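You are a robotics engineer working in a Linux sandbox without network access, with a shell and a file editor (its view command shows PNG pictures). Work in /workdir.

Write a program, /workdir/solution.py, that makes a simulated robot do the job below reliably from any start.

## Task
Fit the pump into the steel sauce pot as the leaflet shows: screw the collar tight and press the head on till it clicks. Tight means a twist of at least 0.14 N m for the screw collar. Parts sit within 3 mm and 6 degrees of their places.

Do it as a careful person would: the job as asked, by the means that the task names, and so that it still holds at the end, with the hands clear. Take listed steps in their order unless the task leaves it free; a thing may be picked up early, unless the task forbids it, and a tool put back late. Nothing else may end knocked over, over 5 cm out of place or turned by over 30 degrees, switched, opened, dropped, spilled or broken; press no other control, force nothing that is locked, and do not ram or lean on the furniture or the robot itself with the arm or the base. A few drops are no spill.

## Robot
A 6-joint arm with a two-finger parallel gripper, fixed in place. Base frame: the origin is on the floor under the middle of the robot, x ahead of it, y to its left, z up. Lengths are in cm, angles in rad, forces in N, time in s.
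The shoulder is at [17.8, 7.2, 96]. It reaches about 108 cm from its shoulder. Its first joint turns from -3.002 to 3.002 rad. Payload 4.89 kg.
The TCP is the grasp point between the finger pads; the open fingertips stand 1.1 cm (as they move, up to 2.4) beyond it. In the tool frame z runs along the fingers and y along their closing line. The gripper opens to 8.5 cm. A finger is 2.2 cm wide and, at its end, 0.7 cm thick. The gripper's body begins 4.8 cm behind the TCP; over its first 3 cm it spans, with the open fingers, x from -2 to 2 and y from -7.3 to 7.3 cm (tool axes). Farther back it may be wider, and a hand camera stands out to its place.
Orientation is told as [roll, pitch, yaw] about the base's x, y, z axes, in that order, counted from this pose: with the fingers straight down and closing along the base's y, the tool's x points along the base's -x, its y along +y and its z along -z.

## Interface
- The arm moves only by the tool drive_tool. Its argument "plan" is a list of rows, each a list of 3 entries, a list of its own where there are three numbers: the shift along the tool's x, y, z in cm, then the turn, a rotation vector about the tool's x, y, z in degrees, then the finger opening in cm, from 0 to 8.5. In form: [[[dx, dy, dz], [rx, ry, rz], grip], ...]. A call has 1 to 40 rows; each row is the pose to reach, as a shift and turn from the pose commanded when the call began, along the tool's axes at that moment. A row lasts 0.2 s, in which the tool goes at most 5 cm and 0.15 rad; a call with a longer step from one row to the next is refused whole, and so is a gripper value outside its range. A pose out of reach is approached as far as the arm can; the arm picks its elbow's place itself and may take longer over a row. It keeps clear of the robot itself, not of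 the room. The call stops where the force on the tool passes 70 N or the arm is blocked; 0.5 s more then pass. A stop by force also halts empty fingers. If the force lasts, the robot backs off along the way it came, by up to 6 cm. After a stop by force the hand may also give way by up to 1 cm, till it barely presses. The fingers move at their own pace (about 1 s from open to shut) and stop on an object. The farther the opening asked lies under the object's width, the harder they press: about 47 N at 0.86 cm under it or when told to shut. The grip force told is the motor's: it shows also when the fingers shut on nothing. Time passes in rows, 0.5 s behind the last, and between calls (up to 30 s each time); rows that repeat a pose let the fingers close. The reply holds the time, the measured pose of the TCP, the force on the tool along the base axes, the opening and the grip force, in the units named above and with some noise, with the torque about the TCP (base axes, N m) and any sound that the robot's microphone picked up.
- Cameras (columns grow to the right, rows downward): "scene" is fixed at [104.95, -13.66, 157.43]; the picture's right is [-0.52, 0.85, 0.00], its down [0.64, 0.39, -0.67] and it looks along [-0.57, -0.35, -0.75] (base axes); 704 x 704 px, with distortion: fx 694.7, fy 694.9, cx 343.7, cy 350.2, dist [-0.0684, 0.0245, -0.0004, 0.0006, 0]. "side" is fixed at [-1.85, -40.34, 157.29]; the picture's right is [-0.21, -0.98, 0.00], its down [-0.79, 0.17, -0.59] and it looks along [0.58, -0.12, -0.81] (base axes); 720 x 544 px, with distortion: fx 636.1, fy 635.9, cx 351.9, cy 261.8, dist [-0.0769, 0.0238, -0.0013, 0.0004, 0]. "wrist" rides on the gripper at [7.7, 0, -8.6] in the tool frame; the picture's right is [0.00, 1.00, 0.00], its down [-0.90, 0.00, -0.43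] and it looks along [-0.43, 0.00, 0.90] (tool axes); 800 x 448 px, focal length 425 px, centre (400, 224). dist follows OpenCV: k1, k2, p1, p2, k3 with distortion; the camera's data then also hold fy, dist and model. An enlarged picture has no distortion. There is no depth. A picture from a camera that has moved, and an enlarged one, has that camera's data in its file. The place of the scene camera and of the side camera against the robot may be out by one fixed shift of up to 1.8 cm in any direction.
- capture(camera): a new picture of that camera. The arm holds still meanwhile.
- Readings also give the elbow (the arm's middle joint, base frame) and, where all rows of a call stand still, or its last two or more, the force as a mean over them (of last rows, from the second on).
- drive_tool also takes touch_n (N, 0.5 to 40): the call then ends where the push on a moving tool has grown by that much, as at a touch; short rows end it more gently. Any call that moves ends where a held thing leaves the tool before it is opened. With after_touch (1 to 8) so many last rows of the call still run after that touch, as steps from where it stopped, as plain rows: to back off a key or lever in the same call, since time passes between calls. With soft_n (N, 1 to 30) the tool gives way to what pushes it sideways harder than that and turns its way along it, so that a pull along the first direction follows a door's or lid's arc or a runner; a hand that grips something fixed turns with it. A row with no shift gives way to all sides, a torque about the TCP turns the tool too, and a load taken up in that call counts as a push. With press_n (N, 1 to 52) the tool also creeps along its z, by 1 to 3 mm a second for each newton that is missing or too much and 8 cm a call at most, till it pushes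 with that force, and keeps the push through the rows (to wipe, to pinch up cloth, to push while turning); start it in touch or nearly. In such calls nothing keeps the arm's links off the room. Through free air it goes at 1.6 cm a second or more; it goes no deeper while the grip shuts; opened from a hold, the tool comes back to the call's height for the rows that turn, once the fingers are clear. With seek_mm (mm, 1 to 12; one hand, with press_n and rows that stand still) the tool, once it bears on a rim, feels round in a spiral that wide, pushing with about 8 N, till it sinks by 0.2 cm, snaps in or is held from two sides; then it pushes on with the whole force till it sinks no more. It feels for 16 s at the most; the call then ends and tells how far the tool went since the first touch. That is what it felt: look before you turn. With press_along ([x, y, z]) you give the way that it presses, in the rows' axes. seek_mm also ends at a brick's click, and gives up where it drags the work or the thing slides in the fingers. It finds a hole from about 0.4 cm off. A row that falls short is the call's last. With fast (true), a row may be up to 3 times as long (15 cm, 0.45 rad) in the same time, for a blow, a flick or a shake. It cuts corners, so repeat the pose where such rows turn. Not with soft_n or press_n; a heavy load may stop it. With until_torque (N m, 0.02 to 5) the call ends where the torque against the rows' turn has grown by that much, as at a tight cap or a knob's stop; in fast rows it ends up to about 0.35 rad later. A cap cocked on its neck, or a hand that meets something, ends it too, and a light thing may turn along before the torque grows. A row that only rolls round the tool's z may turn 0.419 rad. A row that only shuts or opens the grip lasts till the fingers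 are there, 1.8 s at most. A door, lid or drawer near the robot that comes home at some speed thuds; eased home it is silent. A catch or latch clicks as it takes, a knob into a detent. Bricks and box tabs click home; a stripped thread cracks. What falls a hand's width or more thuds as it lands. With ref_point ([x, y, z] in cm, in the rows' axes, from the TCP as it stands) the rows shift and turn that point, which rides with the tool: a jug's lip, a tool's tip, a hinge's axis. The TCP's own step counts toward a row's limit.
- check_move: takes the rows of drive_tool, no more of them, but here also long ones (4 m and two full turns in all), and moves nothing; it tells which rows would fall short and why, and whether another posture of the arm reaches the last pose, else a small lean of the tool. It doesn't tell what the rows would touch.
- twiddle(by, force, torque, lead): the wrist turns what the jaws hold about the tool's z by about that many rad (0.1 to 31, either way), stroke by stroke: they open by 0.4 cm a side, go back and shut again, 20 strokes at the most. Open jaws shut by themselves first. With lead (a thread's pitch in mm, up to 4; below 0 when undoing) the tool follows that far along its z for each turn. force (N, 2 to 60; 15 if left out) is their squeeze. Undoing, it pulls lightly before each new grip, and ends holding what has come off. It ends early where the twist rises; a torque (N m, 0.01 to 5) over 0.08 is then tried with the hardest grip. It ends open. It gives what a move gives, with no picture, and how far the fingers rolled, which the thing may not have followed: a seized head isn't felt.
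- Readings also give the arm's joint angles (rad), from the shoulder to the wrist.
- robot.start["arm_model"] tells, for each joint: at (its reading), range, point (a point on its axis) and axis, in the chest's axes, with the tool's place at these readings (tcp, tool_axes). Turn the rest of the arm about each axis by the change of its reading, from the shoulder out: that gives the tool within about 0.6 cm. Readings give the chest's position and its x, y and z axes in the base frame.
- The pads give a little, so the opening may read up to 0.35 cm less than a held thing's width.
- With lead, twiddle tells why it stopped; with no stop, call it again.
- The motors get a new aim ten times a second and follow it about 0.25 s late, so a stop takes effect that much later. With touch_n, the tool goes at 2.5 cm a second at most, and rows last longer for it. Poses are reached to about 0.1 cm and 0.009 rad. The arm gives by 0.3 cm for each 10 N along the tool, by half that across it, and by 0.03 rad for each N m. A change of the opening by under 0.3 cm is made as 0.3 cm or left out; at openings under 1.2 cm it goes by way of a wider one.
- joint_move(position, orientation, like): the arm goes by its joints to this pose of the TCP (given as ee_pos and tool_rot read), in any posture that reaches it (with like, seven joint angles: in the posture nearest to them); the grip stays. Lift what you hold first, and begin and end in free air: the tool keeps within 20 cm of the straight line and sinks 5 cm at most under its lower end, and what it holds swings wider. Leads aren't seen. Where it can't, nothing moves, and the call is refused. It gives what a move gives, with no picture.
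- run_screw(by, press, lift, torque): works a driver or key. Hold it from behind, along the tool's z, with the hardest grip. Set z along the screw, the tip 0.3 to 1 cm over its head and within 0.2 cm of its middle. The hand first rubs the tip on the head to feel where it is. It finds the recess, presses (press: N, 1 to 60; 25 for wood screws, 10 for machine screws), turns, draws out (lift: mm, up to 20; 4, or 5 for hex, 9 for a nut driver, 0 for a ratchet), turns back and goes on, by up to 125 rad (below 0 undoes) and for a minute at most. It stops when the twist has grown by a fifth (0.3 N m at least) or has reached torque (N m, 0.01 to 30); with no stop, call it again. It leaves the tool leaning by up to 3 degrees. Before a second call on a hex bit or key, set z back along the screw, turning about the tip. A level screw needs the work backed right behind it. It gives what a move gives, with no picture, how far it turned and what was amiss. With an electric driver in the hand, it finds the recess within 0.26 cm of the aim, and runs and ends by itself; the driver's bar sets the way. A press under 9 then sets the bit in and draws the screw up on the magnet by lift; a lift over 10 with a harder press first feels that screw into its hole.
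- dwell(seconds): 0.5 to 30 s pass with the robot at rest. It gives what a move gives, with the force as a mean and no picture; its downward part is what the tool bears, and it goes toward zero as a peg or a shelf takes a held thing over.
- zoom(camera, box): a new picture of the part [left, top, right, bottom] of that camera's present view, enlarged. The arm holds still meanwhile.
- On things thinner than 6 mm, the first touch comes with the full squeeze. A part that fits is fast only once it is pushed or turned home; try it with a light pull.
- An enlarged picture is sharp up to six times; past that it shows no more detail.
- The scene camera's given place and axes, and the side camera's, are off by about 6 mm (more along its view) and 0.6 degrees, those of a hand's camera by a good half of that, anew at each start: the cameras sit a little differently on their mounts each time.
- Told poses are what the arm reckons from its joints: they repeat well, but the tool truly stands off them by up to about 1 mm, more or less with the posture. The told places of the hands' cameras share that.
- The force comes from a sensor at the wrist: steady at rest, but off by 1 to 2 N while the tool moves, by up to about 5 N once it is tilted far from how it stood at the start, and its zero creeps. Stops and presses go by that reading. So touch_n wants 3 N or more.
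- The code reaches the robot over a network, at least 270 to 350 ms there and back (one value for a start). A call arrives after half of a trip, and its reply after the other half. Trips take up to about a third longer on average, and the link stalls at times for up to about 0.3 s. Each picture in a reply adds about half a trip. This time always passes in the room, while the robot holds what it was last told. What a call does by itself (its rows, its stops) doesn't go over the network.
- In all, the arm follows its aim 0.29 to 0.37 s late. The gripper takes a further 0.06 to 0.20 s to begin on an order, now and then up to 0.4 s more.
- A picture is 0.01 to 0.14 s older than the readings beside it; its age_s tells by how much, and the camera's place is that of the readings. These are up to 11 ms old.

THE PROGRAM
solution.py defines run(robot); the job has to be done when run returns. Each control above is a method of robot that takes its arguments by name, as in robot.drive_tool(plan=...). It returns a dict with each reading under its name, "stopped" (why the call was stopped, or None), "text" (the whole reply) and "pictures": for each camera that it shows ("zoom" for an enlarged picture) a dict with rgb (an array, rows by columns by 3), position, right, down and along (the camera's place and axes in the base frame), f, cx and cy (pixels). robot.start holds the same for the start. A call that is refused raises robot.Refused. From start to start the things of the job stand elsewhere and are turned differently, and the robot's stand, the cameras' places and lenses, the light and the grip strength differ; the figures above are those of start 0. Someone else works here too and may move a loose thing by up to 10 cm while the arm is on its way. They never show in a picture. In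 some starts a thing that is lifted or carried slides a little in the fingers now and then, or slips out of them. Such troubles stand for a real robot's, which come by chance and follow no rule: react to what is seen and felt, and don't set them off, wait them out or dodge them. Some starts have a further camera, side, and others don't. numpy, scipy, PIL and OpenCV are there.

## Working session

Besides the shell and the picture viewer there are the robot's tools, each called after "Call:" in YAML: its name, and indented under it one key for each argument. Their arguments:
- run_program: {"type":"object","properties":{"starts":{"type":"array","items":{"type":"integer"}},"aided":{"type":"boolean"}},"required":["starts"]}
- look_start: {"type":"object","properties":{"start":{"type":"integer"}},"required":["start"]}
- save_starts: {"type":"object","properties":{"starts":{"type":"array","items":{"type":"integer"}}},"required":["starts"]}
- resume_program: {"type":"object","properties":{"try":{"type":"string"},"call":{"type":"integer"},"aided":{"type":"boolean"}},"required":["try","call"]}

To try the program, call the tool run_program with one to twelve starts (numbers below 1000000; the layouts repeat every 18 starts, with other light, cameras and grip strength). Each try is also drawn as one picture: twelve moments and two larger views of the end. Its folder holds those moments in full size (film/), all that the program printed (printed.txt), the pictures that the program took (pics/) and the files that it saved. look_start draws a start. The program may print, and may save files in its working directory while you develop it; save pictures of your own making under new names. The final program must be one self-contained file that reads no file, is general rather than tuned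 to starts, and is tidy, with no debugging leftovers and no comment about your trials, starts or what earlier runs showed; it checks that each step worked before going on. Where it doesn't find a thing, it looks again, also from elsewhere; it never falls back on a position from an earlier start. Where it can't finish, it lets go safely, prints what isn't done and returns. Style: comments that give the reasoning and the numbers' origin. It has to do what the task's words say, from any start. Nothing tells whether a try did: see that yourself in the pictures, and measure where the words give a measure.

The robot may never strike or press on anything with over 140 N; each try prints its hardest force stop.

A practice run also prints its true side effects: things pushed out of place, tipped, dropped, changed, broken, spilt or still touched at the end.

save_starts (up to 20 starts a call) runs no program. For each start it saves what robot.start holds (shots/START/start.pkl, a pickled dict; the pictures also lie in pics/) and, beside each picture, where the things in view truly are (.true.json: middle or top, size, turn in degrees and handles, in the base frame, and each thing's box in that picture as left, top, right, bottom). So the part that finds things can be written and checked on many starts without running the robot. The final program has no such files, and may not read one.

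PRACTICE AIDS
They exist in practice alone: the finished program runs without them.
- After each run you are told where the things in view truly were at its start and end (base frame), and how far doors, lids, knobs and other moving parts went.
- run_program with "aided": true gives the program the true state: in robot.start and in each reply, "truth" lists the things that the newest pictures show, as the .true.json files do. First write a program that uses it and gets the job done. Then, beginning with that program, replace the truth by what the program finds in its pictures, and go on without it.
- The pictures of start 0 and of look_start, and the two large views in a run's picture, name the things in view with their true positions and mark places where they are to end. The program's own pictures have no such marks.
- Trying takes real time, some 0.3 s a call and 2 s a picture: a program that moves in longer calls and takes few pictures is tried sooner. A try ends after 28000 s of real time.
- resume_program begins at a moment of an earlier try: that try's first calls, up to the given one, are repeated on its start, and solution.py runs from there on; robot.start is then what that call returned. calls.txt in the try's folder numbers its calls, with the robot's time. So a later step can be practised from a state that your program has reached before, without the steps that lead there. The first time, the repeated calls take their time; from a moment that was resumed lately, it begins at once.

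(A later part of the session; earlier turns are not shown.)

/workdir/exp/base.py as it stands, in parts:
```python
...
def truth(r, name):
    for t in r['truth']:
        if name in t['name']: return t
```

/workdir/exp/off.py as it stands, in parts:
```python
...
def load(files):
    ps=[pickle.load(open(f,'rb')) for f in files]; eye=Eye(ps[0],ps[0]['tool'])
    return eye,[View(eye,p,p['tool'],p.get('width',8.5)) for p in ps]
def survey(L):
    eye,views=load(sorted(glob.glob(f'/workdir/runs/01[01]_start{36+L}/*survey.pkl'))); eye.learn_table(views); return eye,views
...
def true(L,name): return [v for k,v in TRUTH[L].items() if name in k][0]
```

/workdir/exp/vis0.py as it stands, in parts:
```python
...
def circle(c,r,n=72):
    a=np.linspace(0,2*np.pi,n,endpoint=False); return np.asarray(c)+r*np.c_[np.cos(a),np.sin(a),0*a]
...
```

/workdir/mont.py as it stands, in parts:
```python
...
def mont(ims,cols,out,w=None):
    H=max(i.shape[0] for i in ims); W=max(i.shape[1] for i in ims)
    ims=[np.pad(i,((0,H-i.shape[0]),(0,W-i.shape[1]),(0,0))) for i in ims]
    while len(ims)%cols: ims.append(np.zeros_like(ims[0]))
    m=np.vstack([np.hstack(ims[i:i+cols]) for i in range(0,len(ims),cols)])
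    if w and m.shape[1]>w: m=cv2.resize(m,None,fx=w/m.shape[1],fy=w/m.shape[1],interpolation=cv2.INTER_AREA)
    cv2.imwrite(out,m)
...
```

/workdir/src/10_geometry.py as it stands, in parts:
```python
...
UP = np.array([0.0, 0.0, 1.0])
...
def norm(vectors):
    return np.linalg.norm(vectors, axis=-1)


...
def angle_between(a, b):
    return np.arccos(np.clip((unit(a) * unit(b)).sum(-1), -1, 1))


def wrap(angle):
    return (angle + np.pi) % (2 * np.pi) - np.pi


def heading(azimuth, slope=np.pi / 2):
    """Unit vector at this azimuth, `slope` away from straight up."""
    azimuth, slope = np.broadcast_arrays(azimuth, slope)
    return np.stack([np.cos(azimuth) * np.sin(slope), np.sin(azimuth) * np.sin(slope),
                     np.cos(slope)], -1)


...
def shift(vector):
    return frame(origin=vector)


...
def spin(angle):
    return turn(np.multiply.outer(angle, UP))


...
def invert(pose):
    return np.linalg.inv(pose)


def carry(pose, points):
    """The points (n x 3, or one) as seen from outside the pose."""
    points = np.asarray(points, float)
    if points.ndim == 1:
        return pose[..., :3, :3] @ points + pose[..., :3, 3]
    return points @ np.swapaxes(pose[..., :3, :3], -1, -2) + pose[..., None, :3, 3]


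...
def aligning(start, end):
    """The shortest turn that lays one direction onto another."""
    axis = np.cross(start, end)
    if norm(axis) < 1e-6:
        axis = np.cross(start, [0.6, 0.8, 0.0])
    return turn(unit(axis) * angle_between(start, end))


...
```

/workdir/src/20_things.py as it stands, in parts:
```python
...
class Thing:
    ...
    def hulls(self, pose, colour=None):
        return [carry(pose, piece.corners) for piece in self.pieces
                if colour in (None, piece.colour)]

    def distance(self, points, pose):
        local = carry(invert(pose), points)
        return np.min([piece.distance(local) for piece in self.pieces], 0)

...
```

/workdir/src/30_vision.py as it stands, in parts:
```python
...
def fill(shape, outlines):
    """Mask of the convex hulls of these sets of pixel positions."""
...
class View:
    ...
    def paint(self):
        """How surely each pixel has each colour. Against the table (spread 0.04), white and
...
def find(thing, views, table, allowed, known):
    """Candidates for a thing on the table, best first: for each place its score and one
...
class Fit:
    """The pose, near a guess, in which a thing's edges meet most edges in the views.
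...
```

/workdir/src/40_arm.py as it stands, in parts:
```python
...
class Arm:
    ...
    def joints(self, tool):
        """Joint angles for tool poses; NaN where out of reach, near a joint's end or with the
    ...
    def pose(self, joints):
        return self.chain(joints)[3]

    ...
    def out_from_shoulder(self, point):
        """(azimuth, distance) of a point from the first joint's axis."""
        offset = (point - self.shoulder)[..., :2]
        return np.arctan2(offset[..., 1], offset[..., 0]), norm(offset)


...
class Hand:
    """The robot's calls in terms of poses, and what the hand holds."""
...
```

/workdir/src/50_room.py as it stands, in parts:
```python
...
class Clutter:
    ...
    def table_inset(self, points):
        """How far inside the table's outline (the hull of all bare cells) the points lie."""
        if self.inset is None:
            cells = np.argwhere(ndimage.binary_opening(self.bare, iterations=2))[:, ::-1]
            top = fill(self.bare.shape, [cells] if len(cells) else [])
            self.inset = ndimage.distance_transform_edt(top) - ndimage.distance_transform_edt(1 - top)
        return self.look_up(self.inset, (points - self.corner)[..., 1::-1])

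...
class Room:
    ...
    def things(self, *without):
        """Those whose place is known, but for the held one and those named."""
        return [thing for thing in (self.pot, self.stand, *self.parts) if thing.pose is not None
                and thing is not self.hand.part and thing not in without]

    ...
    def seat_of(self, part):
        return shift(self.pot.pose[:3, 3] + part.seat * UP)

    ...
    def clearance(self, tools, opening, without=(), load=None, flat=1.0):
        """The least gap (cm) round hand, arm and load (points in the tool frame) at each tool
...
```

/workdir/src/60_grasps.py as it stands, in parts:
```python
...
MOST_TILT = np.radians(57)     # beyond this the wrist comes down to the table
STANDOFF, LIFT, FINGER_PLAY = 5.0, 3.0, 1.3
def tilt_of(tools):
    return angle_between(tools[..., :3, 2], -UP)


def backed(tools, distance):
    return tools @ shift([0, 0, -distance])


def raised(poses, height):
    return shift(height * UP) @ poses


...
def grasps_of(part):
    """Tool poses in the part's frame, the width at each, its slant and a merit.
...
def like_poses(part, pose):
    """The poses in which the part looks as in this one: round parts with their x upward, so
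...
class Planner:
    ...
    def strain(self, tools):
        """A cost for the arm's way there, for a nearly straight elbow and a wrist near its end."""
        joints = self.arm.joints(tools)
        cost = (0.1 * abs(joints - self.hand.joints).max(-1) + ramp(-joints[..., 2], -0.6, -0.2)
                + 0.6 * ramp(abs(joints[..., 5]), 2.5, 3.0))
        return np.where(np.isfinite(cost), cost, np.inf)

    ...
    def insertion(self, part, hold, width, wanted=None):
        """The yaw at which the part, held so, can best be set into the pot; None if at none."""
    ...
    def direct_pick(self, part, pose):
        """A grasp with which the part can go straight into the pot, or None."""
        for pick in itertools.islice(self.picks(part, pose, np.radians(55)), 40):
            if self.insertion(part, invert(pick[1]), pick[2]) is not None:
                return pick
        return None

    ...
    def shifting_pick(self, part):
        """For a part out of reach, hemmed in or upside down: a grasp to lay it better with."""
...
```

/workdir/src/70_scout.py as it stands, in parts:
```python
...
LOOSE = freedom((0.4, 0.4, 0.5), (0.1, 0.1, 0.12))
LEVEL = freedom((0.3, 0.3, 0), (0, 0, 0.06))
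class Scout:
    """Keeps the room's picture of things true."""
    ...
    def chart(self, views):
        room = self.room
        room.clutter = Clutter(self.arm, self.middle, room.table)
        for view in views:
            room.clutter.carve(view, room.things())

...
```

```bash
cd /workdir && sed -n 170,182p runs/013_start8/calls.txt | cut -c1-400; ls runs; ls exp; grep -rn "until_torque" exp/*.py | head; for r in 006 007 008 009; do echo == $r; cut -c1-220 runs/${r}_start8/printed.txt | tail -22; done
```

```text
170 452.4 s drive_tool
171 455.0 s drive_tool
172 463.7 s drive_tool
173 465.9 s drive_tool
174 470.4 s drive_tool
175 472.9 s drive_tool
176 475.4 s drive_tool
177 480.0 s drive_tool
178 481.4 s drive_tool
179 482.8 s drive_tool
180 484.2 s drive_tool
181 485.8 s drive_tool
182 487.2 s drive_tool
003_start0
004_start8
005_start8
006_start8
007_start8
008_start8
009_start8
010_start36
010_start37
010_start38
010_start39
010_start40
010_start41
010_start42
010_start43
010_start44
011_start45
011_start46
011_start47
011_start48
011_start49
011_start50
011_start51
011_start52
011_start53
012_start13
013_start8
base.py
dev.py
e1.py
e2.py
e3.py
e4.py
e5.py
e6.py
e7.py
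e8.py
feat.py
grip.py
meas.py
off.py
pot_meas.py
t1.py
t1v.py
t2.py
t3.py
util.py
vis0.py
exp/e6.py:8:    r = h.took(robot.drive_tool(plan=[[[0,0,0],[0,0,k*1.5],3.9] for k in range(1,30)], until_torque=0.35)); short('ut', r); print(r['stopped'])
== 006
['stopped', 'text', 'clock', 'ee_pos', 'tool_rot', 'ft_force', 'ft_torque', 'gripper_width', 'finger_force', 'joint angles', 'elbow', 'chest position', 'chest axes', '3.25 times; it has an f, cx and cy of its own', 'trut
 down 123.5 [32.26, 49.77, 77.35] F [-0.4, 0.0, 0.5] M [0.01, -0.07, 0.0] w 7.03 0.0 []
close 125.7 [32.26, 49.76, 77.36] F [-0.2, -0.3, 0.7] M [0.04, -0.05, 0.0] w 4.87 37.8 [('mean force', '[-0.17, -0.07, 0.6]')]
lift 128.9 [32.24, 49.66, 98.35] F [-0.1, -0.2, -0.5] M [0.03, -0.02, 0.0] w 4.87 37.8 []
over 133.8 [51.31, 43.09, 96.85] F [0.2, -0.1, 0.9] M [0.03, 0.03, -0.01] w 4.83 36.3 []
(array([-0.08 ,  0.02 ,  0.082]), array([-0.241,  0.088, -0.125]))
    [('screw collar', [51.2, 43.0, 95.2], 0, 80.0)]
STOPPED stopped in row 9: the force on the tool changed by
in 139.1 [51.44, 43.13, 89.26] F [0.3, -0.5, 1.3] M [0.05, -0.03, 0.0] w 4.83 36.9 []
    [('screw collar', [51.4, 43.1, 87.6], 0, 80.0)]
tw 157.9 [51.39, 43.06, 89.13] F [-0.3, 0.0, 0.5] M [0.01, -0.06, 0.02] w 7.16 0.1 [('mean force', '[-0.17, 0.03, 0.33]'), ('fingers rolled', '3.002'), ('strokes', '3')]
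[0.004, -0.005, -0.146]
    [('steel sauce pot', [51.4, 43.1, 80.3], 0, -10.0), ('screw collar', [51.4, 43.1, 87.4], 0, -91.0)]
tw 176.7 [51.41, 43.05, 89.02] F [-0.1, 0.1, 0.3] M [0.0, -0.03, 0.01] w 7.16 0.1 [('mean force', '[-0.02, -0.13, 0.22]'), ('fingers rolled', '3.002'), ('strokes', '3')]
[0.007, -0.005, -1.056]
    [('steel sauce pot', [51.4, 43.1, 80.3], 0, -10.0), ('screw collar', [51.4, 43.1, 87.3], 0, 97.0)]
tw 195.0 [51.33, 43.0, 88.9] F [0.4, -0.3, 0.6] M [0.02, 0.06, -0.01] w 7.12 0.0 [('mean force', '[0.28, 0.04, 0.49]'), ('fingers rolled', '3.002'), ('strokes', '2')]
[0.004, 0.002, -1.967]
    [('steel sauce pot', [51.4, 43.1, 80.3], 0, -10.0), ('screw collar', [51.4, 43.1, 87.2], 0, -75.0)]
tw 221.6 [51.4, 43.05, 88.84] F [0.0, -0.4, 0.4] M [0.07, -0.02, 0.0] w 7.12 0.1 [('mean force', '[0.07, -0.27, 0.31]'), ('fingers rolled', '3.002'), ('strokes', '3')]
[-0.009, -0.002, -1.833]
    [('steel sauce pot', [51.4, 43.1, 80.3], 0, -10.0), ('screw collar', [51.4, 43.1, 87.0], 0, 113.0)]
== 007
close 255.5 [51.41, 43.04, 88.93] F [-0.2, -0.7, 0.7] M [0.06, 0.06, -0.03] w 4.87 40.7 [('mean force', '[-0.04, -0.3, 0.79]')]
0 1.953 [0.03, 0.04, 0.18] [0.34, -0.35, 0.5] None ['mean force']
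1 1.943 [-0.03, -0.01, 0.23] [0.19, -0.45, 0.45] None ['mean force']
2 1.932 [0.02, 0.02, 0.22] [0.21, -0.33, 0.41] None ['mean force']
3 1.922 [0.02, 0.02, 0.23] [0.17, -0.43, 0.3] None ['mean force']
4 1.911 [0.06, -0.02, 0.22] [0.07, -0.45, 0.34] None ['mean force']
5 1.901 [0.08, 0.08, 0.23] [0.41, -0.51, 0.28] None ['mean force']
6 1.89 [0.09, 0.05, 0.22] [0.37, -0.49, 0.24] None ['mean force']
7 1.88 [0.02, 0.05, 0.22] [0.39, -0.13, 0.31] None ['mean force']
8 1.869 [0.0, 0.0, 0.21] [0.25, -0.13, 0.4] None ['mean force']
9 1.859 [0.0, 0.08, 0.21] [0.45, -0.2, 0.22] None ['mean force']
    [('steel sauce pot', [51.4, 43.0, 80.3], 0, -10.0), ('screw collar', [51.4, 43.0, 87.0], 0, 77.0)]
open 283.2 [51.41, 43.04, 88.92] F [0.1, -0.3, 0.2] M [0.06, 0.01, -0.03] w 6.99 0.1 [('mean force', '[0.39, -0.01, 0.21]')]
 down 292.9 [51.21, 26.62, 78.02] F [0.4, 0.0, 0.6] M [-0.01, 0.02, -0.02] w 6.01 0.0 []
close 295.4 [51.22, 26.61, 78.06] F [0.2, 0.0, 0.7] M [0.0, 0.03, -0.01] w 3.76 42.4 [('mean force', '[0.39, 0.06, 0.91]')]
lift 298.7 [51.08, 26.56, 100.05] F [0.2, 0.5, -0.2] M [-0.06, 0.01, -0.03] w 3.76 42.5 []
over 303.4 [51.42, 43.02, 97.46] F [0.1, 0.1, 0.5] M [-0.01, 0.01, -0.03] w 3.76 42.4 []
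(array([ 0.03 , -0.05 ,  0.014]), array([-0.143, -0.149, -0.072]))
    [('pump head', [51.0, 40.7, 95.0], 0, -10.0)]
STOPPED stopped in row 3: the force on the tool changed by
in 306.1 [51.38, 43.11, 96.35] F [0.4, 0.1, 1.5] M [-0.01, 0.04, -0.02] w 3.76 42.3 []
    [('pump plunger', [51.4, 43.1, 89.1], 0, 132.0), ('pump head', [51.0, 40.8, 93.8], 0, -10.0)]
== 008
2 [51.43, 43.13, 96.18] 1.395 [-0.42, -0.32, 10.07] -0.02 3.76 []
3 [51.42, 43.11, 96.09] 1.395 [-0.27, 0.1, 12.85] -0.02 3.76 []
4 [51.49, 43.12, 95.95] 1.395 [-0.94, -0.83, 15.2] -0.01 3.76 []
5 [51.49, 43.09, 95.95] 1.395 [-0.11, 0.16, 17.74] -0.03 3.76 []
6 [51.45, 43.12, 95.9] 1.395 [-0.21, -0.33, 21.75] -0.02 3.76 []
7 [51.49, 43.16, 95.87] 1.395 [-1.89, -1.76, 25.67] -0.02 3.76 []
8 [51.48, 43.16, 95.84] 1.395 [-0.97, -1.36, 28.35] -0.02 3.76 []
9 [51.5, 43.16, 95.81] 1.395 [-1.77, -0.76, 31.95] -0.01 3.76 []
10 [51.52, 43.16, 95.76] 1.396 [-2.71, -1.01, 36.01] 0.0 3.76 []
11 [51.54, 43.2, 95.32] 1.395 [-0.91, 0.18, 30.54] -0.01 3.76 [('heard', 'snap')]
12 [51.54, 43.17, 95.32] 1.396 [-0.98, 0.71, 34.45] -0.01 3.76 []
13 [51.52, 43.19, 95.31] 1.395 [-0.72, 0.02, 38.36] -0.01 3.76 []
14 [51.56, 43.17, 95.3] 1.396 [-1.68, 0.03, 42.4] -0.01 3.72 []
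15 [51.55, 43.21, 95.28] 1.396 [-1.69, -0.53, 46.19] 0.0 3.72 []
    [('pump plunger', [51.5, 43.1, 89.0], 2, 133.0), ('screw collar', [51.4, 43.0, 87.0], 0, 77.0), ('pump head', [51.1, 40.9, 92.9], 2, -10.0)]
0 [51.56, 43.23, 95.28] 1.395 [-0.46, -0.44, 38.8] -0.01 3.72 []
1 [51.58, 43.2, 95.29] 1.396 [-0.63, 0.81, 32.6] -0.02 3.72 []
2 [51.56, 43.18, 95.3] 1.395 [0.46, 1.05, 24.45] -0.01 3.72 []
3 [51.49, 43.18, 95.31] 1.394 [1.42, 0.9, 17.66] -0.02 3.72 []
4 [51.51, 43.16, 95.32] 1.394 [1.03, 0.99, 11.68] -0.03 3.72 []
open 348.0 [51.49, 43.15, 95.34] F [0.5, 0.2, 0.5] M [-0.04, 0.07, -0.03] w 6.01 0.0 [('mean force', '[0.15, 0.09, 0.53]')]
    [('pump plunger', [51.4, 43.0, 89.1], 0, 133.0), ('screw collar', [51.4, 43.0, 87.0], 0, 77.0), ('pump head', [51.0, 40.8, 93.0], 1, -10.0)]
== 009
2 88.91 1.594 0.36 4.87 []
3 88.91 1.508 0.34 4.87 []
4 88.89 1.421 0.21 4.87 []
    [('steel sauce pot', [51.3, 43.0, 80.3], 0, -33.0), ('screw collar', [51.3, 43.0, 87.0], 0, 53.0)]
5 88.89 1.33 0.21 4.87 []
6 88.9 1.246 0.45 4.87 []
7 88.89 1.159 0.23 4.87 []
8 88.88 1.073 0.33 4.87 []
9 88.88 0.979 0.2 4.87 []
    [('steel sauce pot', [51.3, 43.0, 80.3], 0, -57.0), ('screw collar', [51.3, 43.0, 87.0], 0, 30.0)]
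10 88.87 0.896 0.25 4.87 []
11 88.86 0.808 0.41 4.87 []
12 88.86 0.717 0.13 4.87 []
13 88.86 0.629 0.12 4.87 []
14 88.86 0.541 0.13 4.87 []
    [('steel sauce pot', [51.4, 43.0, 80.3], 0, -80.0), ('screw collar', [51.4, 43.0, 87.0], 0, 6.0)]
15 88.86 0.457 0.13 4.87 []
16 88.86 0.372 0.12 4.87 []
17 88.86 0.278 0.15 4.87 []
18 88.86 0.19 0.14 4.87 []
19 88.86 0.105 0.14 4.87 []
    [('steel sauce pot', [51.4, 43.1, 80.3], 0, -104.0), ('screw collar', [51.4, 43.1, 87.0], 0, -18.0)]
```

View /workdir/runs/013_start8/film.png

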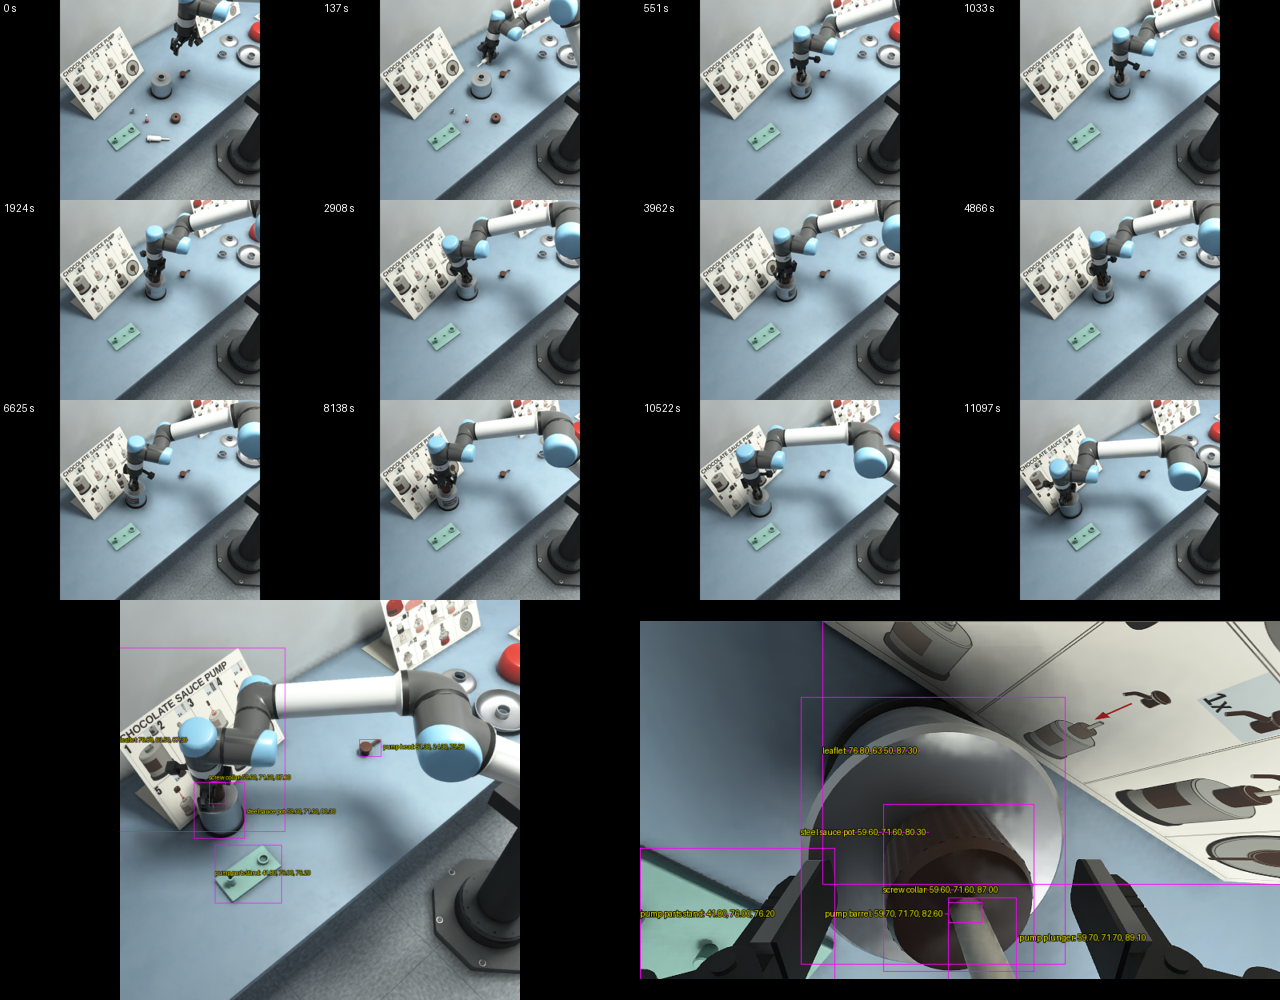

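```bash
cd /workdir && cat src/*.py > solution.py && cat >> solution.py <<'EOF'

def run(robot):
    def show(tag, r):
        print(tag, r['ee_pos'][2], 'F', r.get('mean force', r['ft_force'])[2], 'M', r['ft_torque'], 'q7', r['joint angles'][6], 'yaw', r['tool_rot'][2], (r.get('stopped') or '')[:20])
    show('start', robot.start)
    r = robot.drive_tool(plan=[[[0,0,0],[0,0,k*8.4],4.0] for k in range(1,39)], press_n=10.0, until_torque=0.1)
    show('a', r); print(r['stopped'])
    r = robot.drive_tool(plan=[[[0,0,0],[0,0,0],4.0]]*3); show('still', r)
    r = robot.drive_tool(plan=[[[0,0,0.3],[0,0,0],4.0]]*3); show('down', r)
    for k in range(12):
        r = robot.drive_tool(plan=[[[0,0,0],[0,0,2.5],4.0]]*2); show('step', r)
    r = robot.drive_tool(plan=[[[0,0,0],[0,0,k*1.0],4.0] for k in range(1,20)], until_torque=0.1); show('ut', r); print(r['stopped'])
    r = robot.drive_tool(plan=[[[0,0,0],[0,0,0],4.0]]*3); show('still', r)
EOF
```

```text
(no output)
```

Call:
resume_program:
  try: "013_start8"
  call: 175

```text
start 8: the program ran to its end; ended at 497 s after 17 calls; force stops 0; side effects: sp collar is still touched; picture: runs/014_start8/film.png
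truly, at the start (base frame, cm): steel sauce pot middle [51.4, 43.1, 80.3], turned -10.0 degrees; pump barrel middle [29.3, 63.9, 75.3], turned 141.0 degrees; pump spring middle [50.3, 63.9, 75.8], turned -51.0 degrees; pump plunger middle [41.1, 61.7, 77.3], turned 132.0 degrees; screw collar middle [32.2, 49.7, 75.7], turned 77.0 degrees; pump head middle [51.3, 24.3, 75.5], turned 3.0 degrees
truly, at the end (base frame, cm): steel sauce pot middle [51.3, 43.0, 80.3], turned -23.0 degrees; pump barrel middle [51.3, 42.9, 82.6], turned -150.0 degrees; pump spring middle [51.3, 42.9, 84.0], turned -56.0 degrees; pump plunger middle [51.3, 42.9, 89.1], turned 94.0 degrees; screw collar middle [51.3, 43.0, 87.0], turned 60.0 degrees; pump head middle [51.3, 24.3, 75.5], turned 3.0 degrees; leaflet middle [73.9, 63.9, 87.3], turned -77.0 degrees; pump parts stand middle [41.8, 76.0, 76.2], turned -90.0 degrees
start 87.93 F 0.49 M [0.04, 0.05, -0.01] q7 -2.796 yaw -2.942 
a 87.88 F 0.5 M [0.05, 0.04, -0.15] q7 -1.813 yaw 2.356 stopped in row 9: th
stopped in row 9: the torque grew by the amount asked; the commanded pose is now the measured one
still 87.88 F 0.64 M [0.09, 0.02, -0.15] q7 -1.813 yaw 2.358 
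down 87.88 F 7.26 M [0.08, 0.08, -0.14] q7 -1.813 yaw 2.358 
step 87.88 F 7.5 M [0.03, 0.08, 0.14] q7 -1.78 yaw 2.323 
step 87.88 F 7.0 M [0.03, 0.06, 0.16] q7 -1.738 yaw 2.281 
step 87.86 F 7.2 M [0.08, 0.08, 0.16] q7 -1.698 yaw 2.241 
step 87.86 F 7.3 M [0.07, 0.08, 0.21] q7 -1.649 yaw 2.194 
step 87.86 F 6.8 M [-0.07, 0.08, 0.22] q7 -1.611 yaw 2.155 
step 87.86 F 6.9 M [0.02, 0.01, 0.18] q7 -1.566 yaw 2.11 
step 87.86 F 7.2 M [0.0, 0.1, 0.22] q7 -1.522 yaw 2.065 
step 87.85 F 7.0 M [0.04, 0.12, 0.79] q7 -1.494 yaw 2.037 
step 87.85 F 7.6 M [0.04, 0.08, 0.65] q7 -1.443 yaw 1.988 
step 87.85 F 7.5 M [-0.06, 0.03, 0.44] q7 -1.398 yaw 1.941 
step 87.85 F 7.4 M [0.02, 0.1, 0.72] q7 -1.365 yaw 1.908 
step 87.85 F 7.2 M [0.01, 0.13, 0.57] q7 -1.309 yaw 1.852 
ut 87.85 F 1.0 M [0.03, 0.03, -0.28] q7 -1.304 yaw 1.847 stopped in row 2: th
stopped in row 2: the torque grew by the amount asked; the commanded pose is now the measured one
still 87.85 F 0.5 M [0.04, 0.04, -0.27] q7 -1.304 yaw 1.848
```

```bash
cd /workdir
cat exp/off.py; cat exp/t3.py; cat mont.py
```

```text
import sys,glob,pickle,time,os
sys.path.insert(0,'/workdir')
for f in sorted(glob.glob('/workdir/src/[1-7]*.py')): exec(compile(open(f).read(),f,'exec'))
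from mont import mont
np.set_printoptions(precision=2,suppress=True,linewidth=200,legacy='1.25')
TRUTH=pickle.load(open('/workdir/truth18.pkl','rb'))
def load(files):
    ps=[pickle.load(open(f,'rb')) for f in files]; eye=Eye(ps[0],ps[0]['tool'])
    return eye,[View(eye,p,p['tool'],p.get('width',8.5)) for p in ps]
def survey(L):
    eye,views=load(sorted(glob.glob(f'/workdir/runs/01[01]_start{36+L}/*survey.pkl'))); eye.learn_table(views); return eye,views
def draw(view,things,im=None,col=(0,255,0)):
    im=view.rgb[:,:,::-1].copy() if im is None else im
    for t,p in things:
        m=view.mask(t.hulls(p)); cs,_=cv2.findContours(m,cv2.RETR_EXTERNAL,cv2.CHAIN_APPROX_NONE); cv2.drawContours(im,cs,-1,col,1)
    return im
def true(L,name): return [v for k,v in TRUTH[L].items() if name in k][0]
from off import *
import base
S=pickle.load(open('/workdir/shots/0/start.pkl','rb')); A=Arm(S); B=base.Arm(S); rng=np.random.default_rng(0)
q=rng.uniform([-2,-.3,.5,0,.6,-3],[2,1,2.2,3,2.5,3],(5,6)); T=A.pose(q)
print(abs(T-np.array([B.fk(x) for x in q])).max(), abs(A.joints(T)-q).max(1))
for s in (0,5,7,30):
    S=pickle.load(open(f'/workdir/shots/{s}/start.pkl','rb')); print(A.joints(base.told_pose(S))-np.delete(S['joint angles'],2), S['ee_pos'])
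print(A.limits, np.diff(np.r_[0,eased(10)])*10, eased(1), eased(2))
# stand measurement + label
out=[]
for L in (8,5,11):
    eye,views=survey(L); F=pickle.load(open(f'/tmp/found{L}.pkl','rb')); st=make_stand(); P=F['stand']
    f=Fit(st,P,views,freedom([.6,.6,.0],[0,0,.1])); print(f.quality)
    for v in views:
        if v.read(v.free,v.pixels(f.pose[:3,3])):
            im=v.rgb[:,:,::-1].copy(); uv=v.pixels(f.pose[:3,3]); im=draw(v,[(st,f.pose)])
            for pc in st.pieces[1:]:
                for q in v.pixels(carry(f.pose,pc.corners[48::4])): im[int(q[1]+.5)%448,int(q[0]+.5)%800]=(0,0,255)
            out.append(cv2.resize(cv2.getRectSubPix(im,(200,200),tuple(map(float,np.round(uv)+.5))),None,fx=2,fy=2))
eye,views=load(sorted(glob.glob('/workdir/runs/004_start8/*pot.pkl'))); eye.error=nudge(np.array([.22,-.03,-.02,0,0,.0037]),np.zeros(3))
th=np.radians(np.arange(-100-60,-100+60,.25)); z=np.arange(11,0,-.04)
for i in (4,7):
    P=np.array([51.4,43.08,74.02])+5.47*heading(th)[None]+z[:,None,None]*UP; im=sample(views[i].rgb,views[i].pixels(P))[:,:,::-1].copy(); im[::25,:10]=255; im[:8,::40]=255; out.append(im)
mont(out,4,'/workdir/view/a.png',1800)
import sys,glob,pickle,cv2,numpy as np,os
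def mont(ims,cols,out,w=None):
    H=max(i.shape[0] for i in ims); W=max(i.shape[1] for i in ims)
    ims=[np.pad(i,((0,H-i.shape[0]),(0,W-i.shape[1]),(0,0))) for i in ims]
    while len(ims)%cols: ims.append(np.zeros_like(ims[0]))
    m=np.vstack([np.hstack(ims[i:i+cols]) for i in range(0,len(ims),cols)])
    if w and m.shape[1]>w: m=cv2.resize(m,None,fx=w/m.shape[1],fy=w/m.shape[1],interpolation=cv2.INTER_AREA)
    cv2.imwrite(out,m)
if __name__=='__main__':
    cols=int(sys.argv[1]); w=int(sys.argv[2]); ims=[]
    for f in sys.argv[3:]:
        im=pickle.load(open(f,'rb'))['rgb'][:,:,::-1].copy() if f.endswith('pkl') else cv2.imread(f)
        if os.environ.get('CROP'): c=int(os.environ['CROP']); m=im.shape[1]//2; im=im[:,max(0,m-c//2):m+c//2].copy()
        cv2.putText(im,os.path.basename(f)[:-4],(5,20),0,0.7,(0,255,255),2); ims.append(im)
    mont(ims,cols,'/workdir/view/a.png',w)
```

```bash
cd /workdir && cat > exp/world.py <<'EOF'
from off import *
class FakeRobot:
    def __init__(s,start): s.start=start
def world(L):
    """Room of layout L with things placed from the survey pictures and snapped to the truth."""
    S=pickle.load(open(f'/workdir/shots/{36+L}/start.pkl','rb')); hand=Hand(FakeRobot(S)); room=Room(hand); sc=Scout(room,S)
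    eye,views=survey(L); room.table=74.0
    f=f'/workdir/exp/cache{L}.pkl'
    if not os.path.exists(f):
        t=true(L,'pot'); room.pot.pose=shift([*t['centre'][:2],74.0]); sc.chart(views); hand.eye=eye
        on=lambda p: room.clutter.table_inset(p)>-2.5
        c=find(room.stand,views,74.0,on,room.things())[0][1]
        room.stand.pose=max((Fit(room.stand,g@spin(y),views,LEVEL) for g in c for y in (0,np.pi)),key=lambda f:f.weight).pose
        for p in room.parts:
            t=true(L,p.name); ctr=np.array(t['centre']); mid=(p.corners.max(0)+p.corners.min(0))/2
            if p.name=='barrel' or t['tilt']>30:
                c=find(p,views,74.0,lambda q:norm(q-ctr)<5,room.things(room.stand))[0][1]
                c=[g for g in c if abs(g[2,2])<.5][0]; g=Fit(p,c,views,LOOSE).pose
                az=np.arctan2(g[1,2],g[0,2]); g=aligning(UP,heading(az,np.radians({84:84.4,95:94.8}.get(t['tilt'],t['tilt']))))
            else: g=spin(np.radians(t['yaw']-90) if 'yaw' in t else np.radians(t['turn']-90))
            g=shift(ctr-carry(g,mid))@g
            low=carry(g,p.corners)[:,2].min()
            if abs(low-74)<.15: g=raised(g,74-low)
            p.pose=g
        pickle.dump({t.name:t.pose for t in room.things()},open(f,'wb'))
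    for k,v in pickle.load(open(f,'rb')).items():
        for t in (room.pot,room.stand,*room.parts):
            if t.name==k: t.pose=v
    sc.chart(views); sc.label=np.radians([v for k,v in true(L,'pot').items() if k in('yaw','turn')][0]-90)
    hand.pose=views[-1].tool; hand.joints=hand.arm.joints(hand.pose)
    return room,sc,Planner(room),views
EOF
cat > exp/t4.py <<'EOF'
from world import *
for L in map(int,sys.argv[1:]) if len(sys.argv)>1 else range(18):
    room,sc,pl,views=world(L); out=f'L{L:2d} pot r{room.arm.out_from_shoulder(room.pot.centre)[1]:.0f}'
    for p in room.parts:
        t=time.time(); az,r=room.arm.out_from_shoulder(p.centre); tilt=np.degrees(angle_between(p.pose[:3,2],UP))
        k=pl.direct_pick(p,p.pose); kind='D'
        if k is None: k=pl.shifting_pick(p); kind='S' if k else 'NONE'
        if tilt>30: out+=f' | {p.name} r{r:.0f} top{np.degrees(wrap(np.arctan2(p.pose[1,2],p.pose[0,2])-az)):.0f}'
        else: out+=f' | {p.name[:2]}'
        out+=f' {kind}'
        if k: out+=f' s{180-np.degrees(angle_between(k[1][:3,2],UP)):.0f} t{np.degrees(tilt_of(k[0]@k[1])):.0f}'
        if time.time()-t>3: out+=f' ({time.time()-t:.0f}s)'
        p.pose=room.seat_of(p); p.fitted=True
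    print(out,flush=True)
EOF
python3 -c "
import pickle; T=pickle.load(open('truth18.pkl','rb')); print(T[0]['pump barrel'])"; cd exp && time python3 t4.py
```

```text
{'name': 'pump barrel', 'centre': [85.7, -62.6, 75.3], 'size': [3.5, 3.5, 11.2], 'yaw': -173.0, 'tilt': 84, 'foot_top_z': [72.5, 78.2], 'box': [70, 496, 135, 561]}Traceback (most recent call last):
  File "/workdir/exp/t4.py", line 3, in <module>
    room,sc,pl,views=world(L); out=f'L{L:2d} pot r{room.arm.out_from_shoulder(room.pot.centre)[1]:.0f}'
                     ~~~~~^^^
  File "/workdir/exp/world.py", line 6, in world
    S=pickle.load(open(f'/workdir/shots/{36+L}/start.pkl','rb')); hand=Hand(FakeRobot(S)); room=Room(hand); sc=Scout(room,S)
                  ~~~~^^^^^^^^^^^^^^^^^^^^^^^^^^^^^^^^^^^^^^^^^
FileNotFoundError: [Errno 2] No such file or directory: '/workdir/shots/36/start.pkl'

real	0m1.392s
user	0m0.609s
sys	0m0.232s
```

```bash
cd /workdir && ls shots | tr '\n' ' '; sed -i 's#shots/{36+L}#shots/{L}#' exp/world.py; cd exp && time python3 t4.py
```

```text
0 1 10 1004 11 12 13 14 15 16 17 18 19 2 20 21 22 23 24 25 26 27 28 29 3 30 31 32 33 34 35 4 5 50009 6 7 8 9 L 0 pot r65 | barrel r102 top-58 NONE | sp D s0 t0 | pl D s12 t12 | co D s25 t25 | he D s0 t0
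L 1 pot r62 | barrel r91 top65 S s90 t16 | sp D s0 t0 | pl D s0 t0 | co D s0 t0 | he D s0 t0
L 2 pot r60 | barrel r87 top-31 S s90 t6 | sp D s12 t12 | pl D s12 t12 | co D s0 t0 | he D s0 t0
L 3 pot r74 | barrel r87 top69 D s54 t33 | sp D s25 t25 | pl D s12 t12 | co D s0 t0 | he D s0 t0
L 4 pot r62 | barrel r87 top165 D s54 t33 | spring r62 top127 D s36 t54 | pl D s12 t12 | co D s25 t25 | he D s25 t25
L 5 pot r64 | barrel r79 top-2 S s90 t6 | sp D s12 t12 | pl D s25 t25 | co D s12 t12 | he D s12 t12
L 6 pot r73 | barrel r68 top-108 D s54 t30 | sp D s0 t0 | pl D s25 t25 | co D s0 t0 | he D s12 t12
L 7 pot r54 | barrel r64 top70 S s70 t14 | sp D s0 t0 | pl D s0 t0 | co D s36 t36 | he D s25 t25
L 8 pot r63 | barrel r69 top-20 D s54 t30 | sp D s0 t0 | pl D s0 t0 | co D s12 t12 | he D s12 t12
L 9 pot r57 | barrel r52 top-92 NONE | spring r68 top72 D s36 t54 | plunger r71 top-15 S s70 t25 | co D s0 t0 | he D s0 t0
L10 pot r70 | barrel r94 top58 S s110 t20 | sp D s0 t0 | pl D s0 t0 | co D s0 t0 | he D s12 t12
L11 pot r64 | barrel r89 top-83 S s90 t16 | sp D s0 t0 | pl D s12 t12 | co D s25 t25 | he D s0 t0
L12 pot r50 | barrel r68 top154 S s70 t14 | sp D s0 t0 | pl D s12 t12 | co D s0 t0 | he D s36 t36 (4s)
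L13 pot r79 | barrel r64 top-156 S s90 t6 | sp D s0 t0 | pl D s0 t0 | co D s12 t12 | he D s0 t0
L14 pot r67 | barrel r87 top-17 S s90 t2 | sp D s0 t0 | pl D s0 t0 | co D s0 t0 | he D s12 t12
L15 pot r50 | barrel r71 top168 S s90 t30 | sp D s0 t0 | pl D s0 t0 | co D s12 t12 | he D s12 t12
L16 pot r63 | barrel r91 top-61 S s126 t42 | sp D s0 t0 | pl D s0 t0 | co D s36 t36 | he D s12 t12
L17 pot r69 | barrel r69 top50 D s54 t30 | sp D s0 t0 | pl D s0 t0 | co D s0 t0 | he D s25 t25
real	2m5.304s
user	2m5.155s
sys	0m1.476s
```

```bash
cd /workdir/exp && cat > t5.py <<'EOF'
from world import *
for L in map(int,sys.argv[1:]):
    room,sc,pl,views=world(L); p=room.parts[0]
    G,W,S,M=grasps_of(p); pose=like_poses(p,p.pose)[0]; T=pose@G
    ok=(S<=np.radians(55))&(tilt_of(T)<=MOST_TILT)
    print('L',L,'cands',ok.sum(),'ik',np.isfinite(pl.strain(T[ok])).sum())
    seen=set()
    for k in np.flatnonzero(ok&np.isfinite(pl.strain(T))):
        t=T[k][None]; w=W[k]
        g=[room.clearance(m,w+pp,[p],flat=2.5)[0] for m,pp in ((t,FINGER_PLAY),(t,0),(raised(t,LIFT),0),(backed(t,2),FINGER_PLAY),(backed(t,STANDOFF),FINGER_PLAY))]
        if len(seen)<14 and abs(T[k][2,1])<.1:
            seen.add(k); print(' slant',round(np.degrees(S[k])),'tcp',G[k][:3,3],'cam up',T[k][2,0].round(2),'tilt',round(np.degrees(tilt_of(T[k]))),np.array(g),'ins',pl.insertion(p,invert(G[k]),w),'merit',M[k].round(2))
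EOF
python3 t5.py 13 12 15
```

```text
L 13 cands 270 ik 270
 slant 36 tcp [ 0.61  0.   12.7 ] cam up -0.75 tilt 48 [-7.67 -7.67 -7.67 -5.46 -3.56] ins 2.2689280275926285 merit -0.67
 slant 36 tcp [ 0.61  0.   12.7 ] cam up 0.75 tilt 48 [-7.67 -7.67 -7.67 -5.46 -3.56] ins 4.71238898038469 merit 0.21
 slant 36 tcp [ 0.91  0.   12.7 ] cam up -0.75 tilt 48 [-7.68 -7.68 -7.68 -5.49 -3.59] ins 2.2689280275926285 merit -0.71
 slant 36 tcp [ 0.91  0.   12.7 ] cam up 0.75 tilt 48 [-7.68 -7.68 -7.68 -5.49 -3.59] ins 4.71238898038469 merit 0.17
 slant 36 tcp [ 1.11  0.   12.7 ] cam up -0.75 tilt 48 [-7.68 -7.68 -7.68 -5.52 -3.6 ] ins 2.2689280275926285 merit -0.83
 slant 36 tcp [ 1.11  0.   12.7 ] cam up 0.75 tilt 48 [-7.68 -7.68 -7.68 -5.52 -3.6 ] ins 4.71238898038469 merit 0.05
 slant 45 tcp [ 0.89  0.   12.59] cam up -0.63 tilt 39 [-7.5  -7.5  -7.5  -7.66 -6.09] ins 2.2689280275926285 merit -0.94
 slant 45 tcp [ 0.89  0.   12.59] cam up 0.63 tilt 39 [-7.5  -7.5  -7.5  -7.66 -6.09] ins 3.141592653589793 merit 0.12
 slant 45 tcp [ 1.19  0.   12.59] cam up -0.63 tilt 39 [-7.5  -7.5  -7.5  -7.63 -6.13] ins 2.443460952792061 merit -0.99
 slant 45 tcp [ 1.19  0.   12.59] cam up 0.63 tilt 39 [-7.5  -7.5  -7.5  -7.63 -6.13] ins 3.141592653589793 merit 0.07
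 slant 45 tcp [ 1.39  0.   12.59] cam up -0.63 tilt 39 [-7.5  -7.5  -7.5  -7.62 -6.16] ins 2.443460952792061 merit -1.17
 slant 45 tcp [ 1.39  0.   12.59] cam up 0.63 tilt 39 [-7.5  -7.5  -7.5  -7.62 -6.16] ins 3.141592653589793 merit -0.11
 slant 54 tcp [ 1.14  0.   12.42] cam up -0.51 tilt 30 [-5.75 -5.75 -5.75 -6.23 -7.36] ins 2.443460952792061 merit -1.18
 slant 54 tcp [ 1.14  0.   12.42] cam up 0.51 tilt 30 [-5.75 -5.75 -5.75 -6.23 -7.36] ins 2.96705972839036 merit 0.04
L 12 cands 270 ik 241
 slant 36 tcp [ 0.61  0.   12.7 ] cam up -0.75 tilt 48 [-6.43 -6.43 -6.02 -6.46 -5.17] ins 1.5707963267948966 merit -0.67
 slant 36 tcp [ 0.61  0.   12.7 ] cam up 0.75 tilt 48 [-6.43 -6.43 -6.02 -6.46 -5.17] ins 5.585053606381854 merit 0.21
 slant 36 tcp [ 0.91  0.   12.7 ] cam up -0.75 tilt 48 [-6.38 -6.38 -6.05 -6.42 -5.19] ins 1.5707963267948966 merit -0.71
 slant 36 tcp [ 0.91  0.   12.7 ] cam up 0.75 tilt 48 [-6.38 -6.38 -6.05 -6.42 -5.19] ins 5.585053606381854 merit 0.17
 slant 36 tcp [ 1.11  0.   12.7 ] cam up -0.75 tilt 48 [-6.34 -6.34 -6.07 -6.39 -5.2 ] ins 1.5707963267948966 merit -0.83
 slant 36 tcp [ 1.11  0.   12.7 ] cam up 0.75 tilt 48 [-6.34 -6.34 -6.07 -6.39 -5.2 ] ins 5.585053606381854 merit 0.05
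 slant 45 tcp [ 0.89  0.   12.59] cam up -0.63 tilt 39 [-7.15 -7.15 -5.22 -6.3  -5.76] ins 1.5707963267948966 merit -0.94
 slant 45 tcp [ 0.89  0.   12.59] cam up 0.63 tilt 39 [-7.15 -7.15 -5.22 -6.3  -5.76] ins 5.759586531581287 merit 0.12
 slant 45 tcp [ 1.19  0.   12.59] cam up -0.63 tilt 39 [-7.   -7.   -5.23 -6.34 -5.72] ins 1.5707963267948966 merit -0.99
 slant 45 tcp [ 1.19  0.   12.59] cam up 0.63 tilt 39 [-7.   -7.   -5.23 -6.34 -5.72] ins 5.759586531581287 merit 0.07
 slant 45 tcp [ 1.39  0.   12.59] cam up -0.63 tilt 39 [-6.85 -6.85 -5.25 -6.37 -5.68] ins 1.5707963267948966 merit -1.17
 slant 45 tcp [ 1.39  0.   12.59] cam up 0.63 tilt 39 [-6.85 -6.85 -5.25 -6.37 -5.68] ins 5.759586531581287 merit -0.11
 slant 54 tcp [ 1.14  0.   12.42] cam up -0.51 tilt 30 [-4.   -4.   -3.86 -4.46 -5.3 ] ins 1.7453292519943295 merit -1.18
 slant 54 tcp [ 1.14  0.   12.42] cam up 0.51 tilt 30 [-3.64 -3.64 -3.86 -4.46 -5.3 ] ins 5.759586531581287 merit 0.04
L 15 cands 270 ik 216
 slant 36 tcp [ 0.61  0.   12.7 ] cam up -0.75 tilt 48 [-4.88 -4.88 -5.41 -5.64 -7.02] ins 1.5707963267948966 merit -0.67
 slant 36 tcp [ 0.91  0.   12.7 ] cam up -0.75 tilt 48 [-4.93 -4.93 -5.44 -5.67 -7.02] ins 1.5707963267948966 merit -0.71
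 slant 36 tcp [ 1.11  0.   12.7 ] cam up -0.75 tilt 48 [-4.96 -4.96 -5.45 -5.69 -7.02] ins 1.5707963267948966 merit -0.83
 slant 45 tcp [ 0.89  0.   12.59] cam up -0.63 tilt 39 [-4.55 -4.55 -4.13 -5.04 -5.51] ins 1.5707963267948966 merit -0.94
 slant 45 tcp [ 1.19  0.   12.59] cam up -0.63 tilt 39 [-4.6  -4.6  -3.91 -4.87 -5.51] ins 1.5707963267948966 merit -0.99
 slant 45 tcp [ 1.39  0.   12.59] cam up -0.63 tilt 39 [-4.64 -4.64 -3.76 -4.77 -5.51] ins 1.5707963267948966 merit -1.17
 slant 54 tcp [ 1.14  0.   12.42] cam up -0.51 tilt 30 [-3.12 -3.12 -1.91 -3.19 -3.64] ins 1.5707963267948966 merit -1.18
 slant 54 tcp [ 1.44  0.   12.42] cam up -0.51 tilt 30 [-3.09 -3.09 -1.64 -2.89 -3.56] ins 1.5707963267948966 merit -1.21
 slant 36 tcp [1.41 0.   8.08] cam up -0.75 tilt 48 [-5.61 -5.61 -2.61 -4.12 -5.06] ins None merit -0.4
 slant 36 tcp [1.56 0.   8.08] cam up -0.75 tilt 48 [-5.47 -5.47 -2.47 -3.99 -5.09] ins None merit -0.73
 slant 36 tcp [1.71 0.   8.08] cam up -0.75 tilt 48 [-5.32 -5.32 -2.43 -3.86 -5.11] ins None merit -1.07
 slant 45 tcp [1.19 0.   7.97] cam up -0.63 tilt 39 [-2.76 -2.76 -1.59 -2.44 -3.18] ins None merit -0.38
 slant 45 tcp [1.39 0.   7.97] cam up -0.63 tilt 39 [-2.6  -2.6  -1.58 -2.43 -3.07] ins None merit -0.37
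 slant 45 tcp [1.69 0.   7.97] cam up -0.63 tilt 39 [-2.37 -2.37 -1.56 -2.41 -2.89] ins None merit -0.94
```

```bash
cd /workdir/exp && cat > t6.py <<'EOF'
from world import *
def hmap(room,ctr=None,half=50,sc=4):
    c=room.clutter; c.distance(np.zeros((1,3))); h=(c.field<=0).sum(0)*2
    im=cv2.applyColorMap(np.clip(h*7,0,255).astype(np.uint8),cv2.COLORMAP_JET); im[h==0]=(90,90,90); im[(h==0)&c.bare]=(200,200,200)
    im=cv2.resize(im,None,fx=sc,fy=sc,interpolation=cv2.INTER_NEAREST)
    px=lambda p:(p-c.corner)[...,:2]*sc+sc/2
    for t in room.things(): im[fill(im.shape[:2],[px(hh) for hh in t.hulls(t.pose)])>0]={'barrel':(255,255,255),'stand':(0,160,0),'pot':(40,40,40)}.get(t.name,(200,0,200))
    cv2.circle(im,tuple(map(int,px(room.arm.shoulder))),10,(0,0,0),2)
    m=px(room.pot.centre if ctr is None else ctr)
    return cv2.getRectSubPix(im,(2*half*sc,2*half*sc),tuple(map(float,m)))[::-1].copy()
if __name__=='__main__':
    out=[]
    for L in map(int,sys.argv[1:]):
        room,sc,pl,views=world(L); im=hmap(room,half=60); cv2.putText(im,str(L),(5,25),0,1,(0,255,255),2); out.append(im)
    mont(out,3,'/workdir/view/a.png',1500)
EOF
python3 t6.py 13 12 15 9 0 7
```

```text
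(no output)
```

View /workdir/view/a.png

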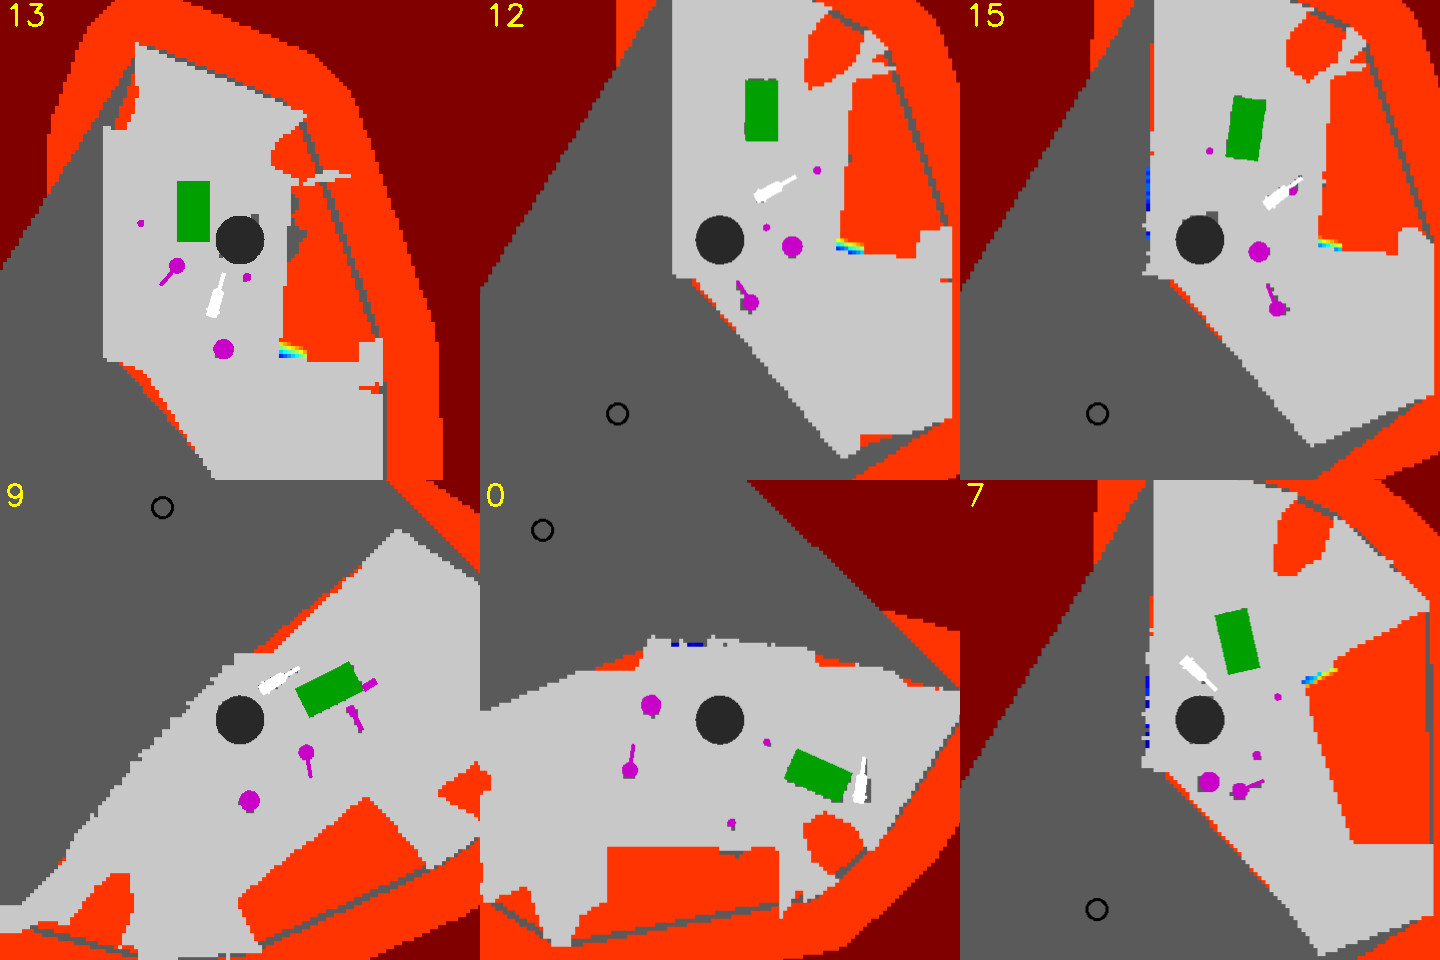

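```bash
cd /workdir/exp && cat > t7.py <<'EOF'
from off import *
out=[]
for L,i in ((0,3),(12,3),(9,2)):
    eye,views=survey(L); v=views[i]
    out+=[v.rgb[:,:,::-1].copy(), cv2.cvtColor((v.paint['table']*255).astype(np.uint8),cv2.COLOR_GRAY2BGR)]
mont(out,2,'/workdir/view/a.png',1400)
EOF
python3 t7.py
```

```text
(no output)
```

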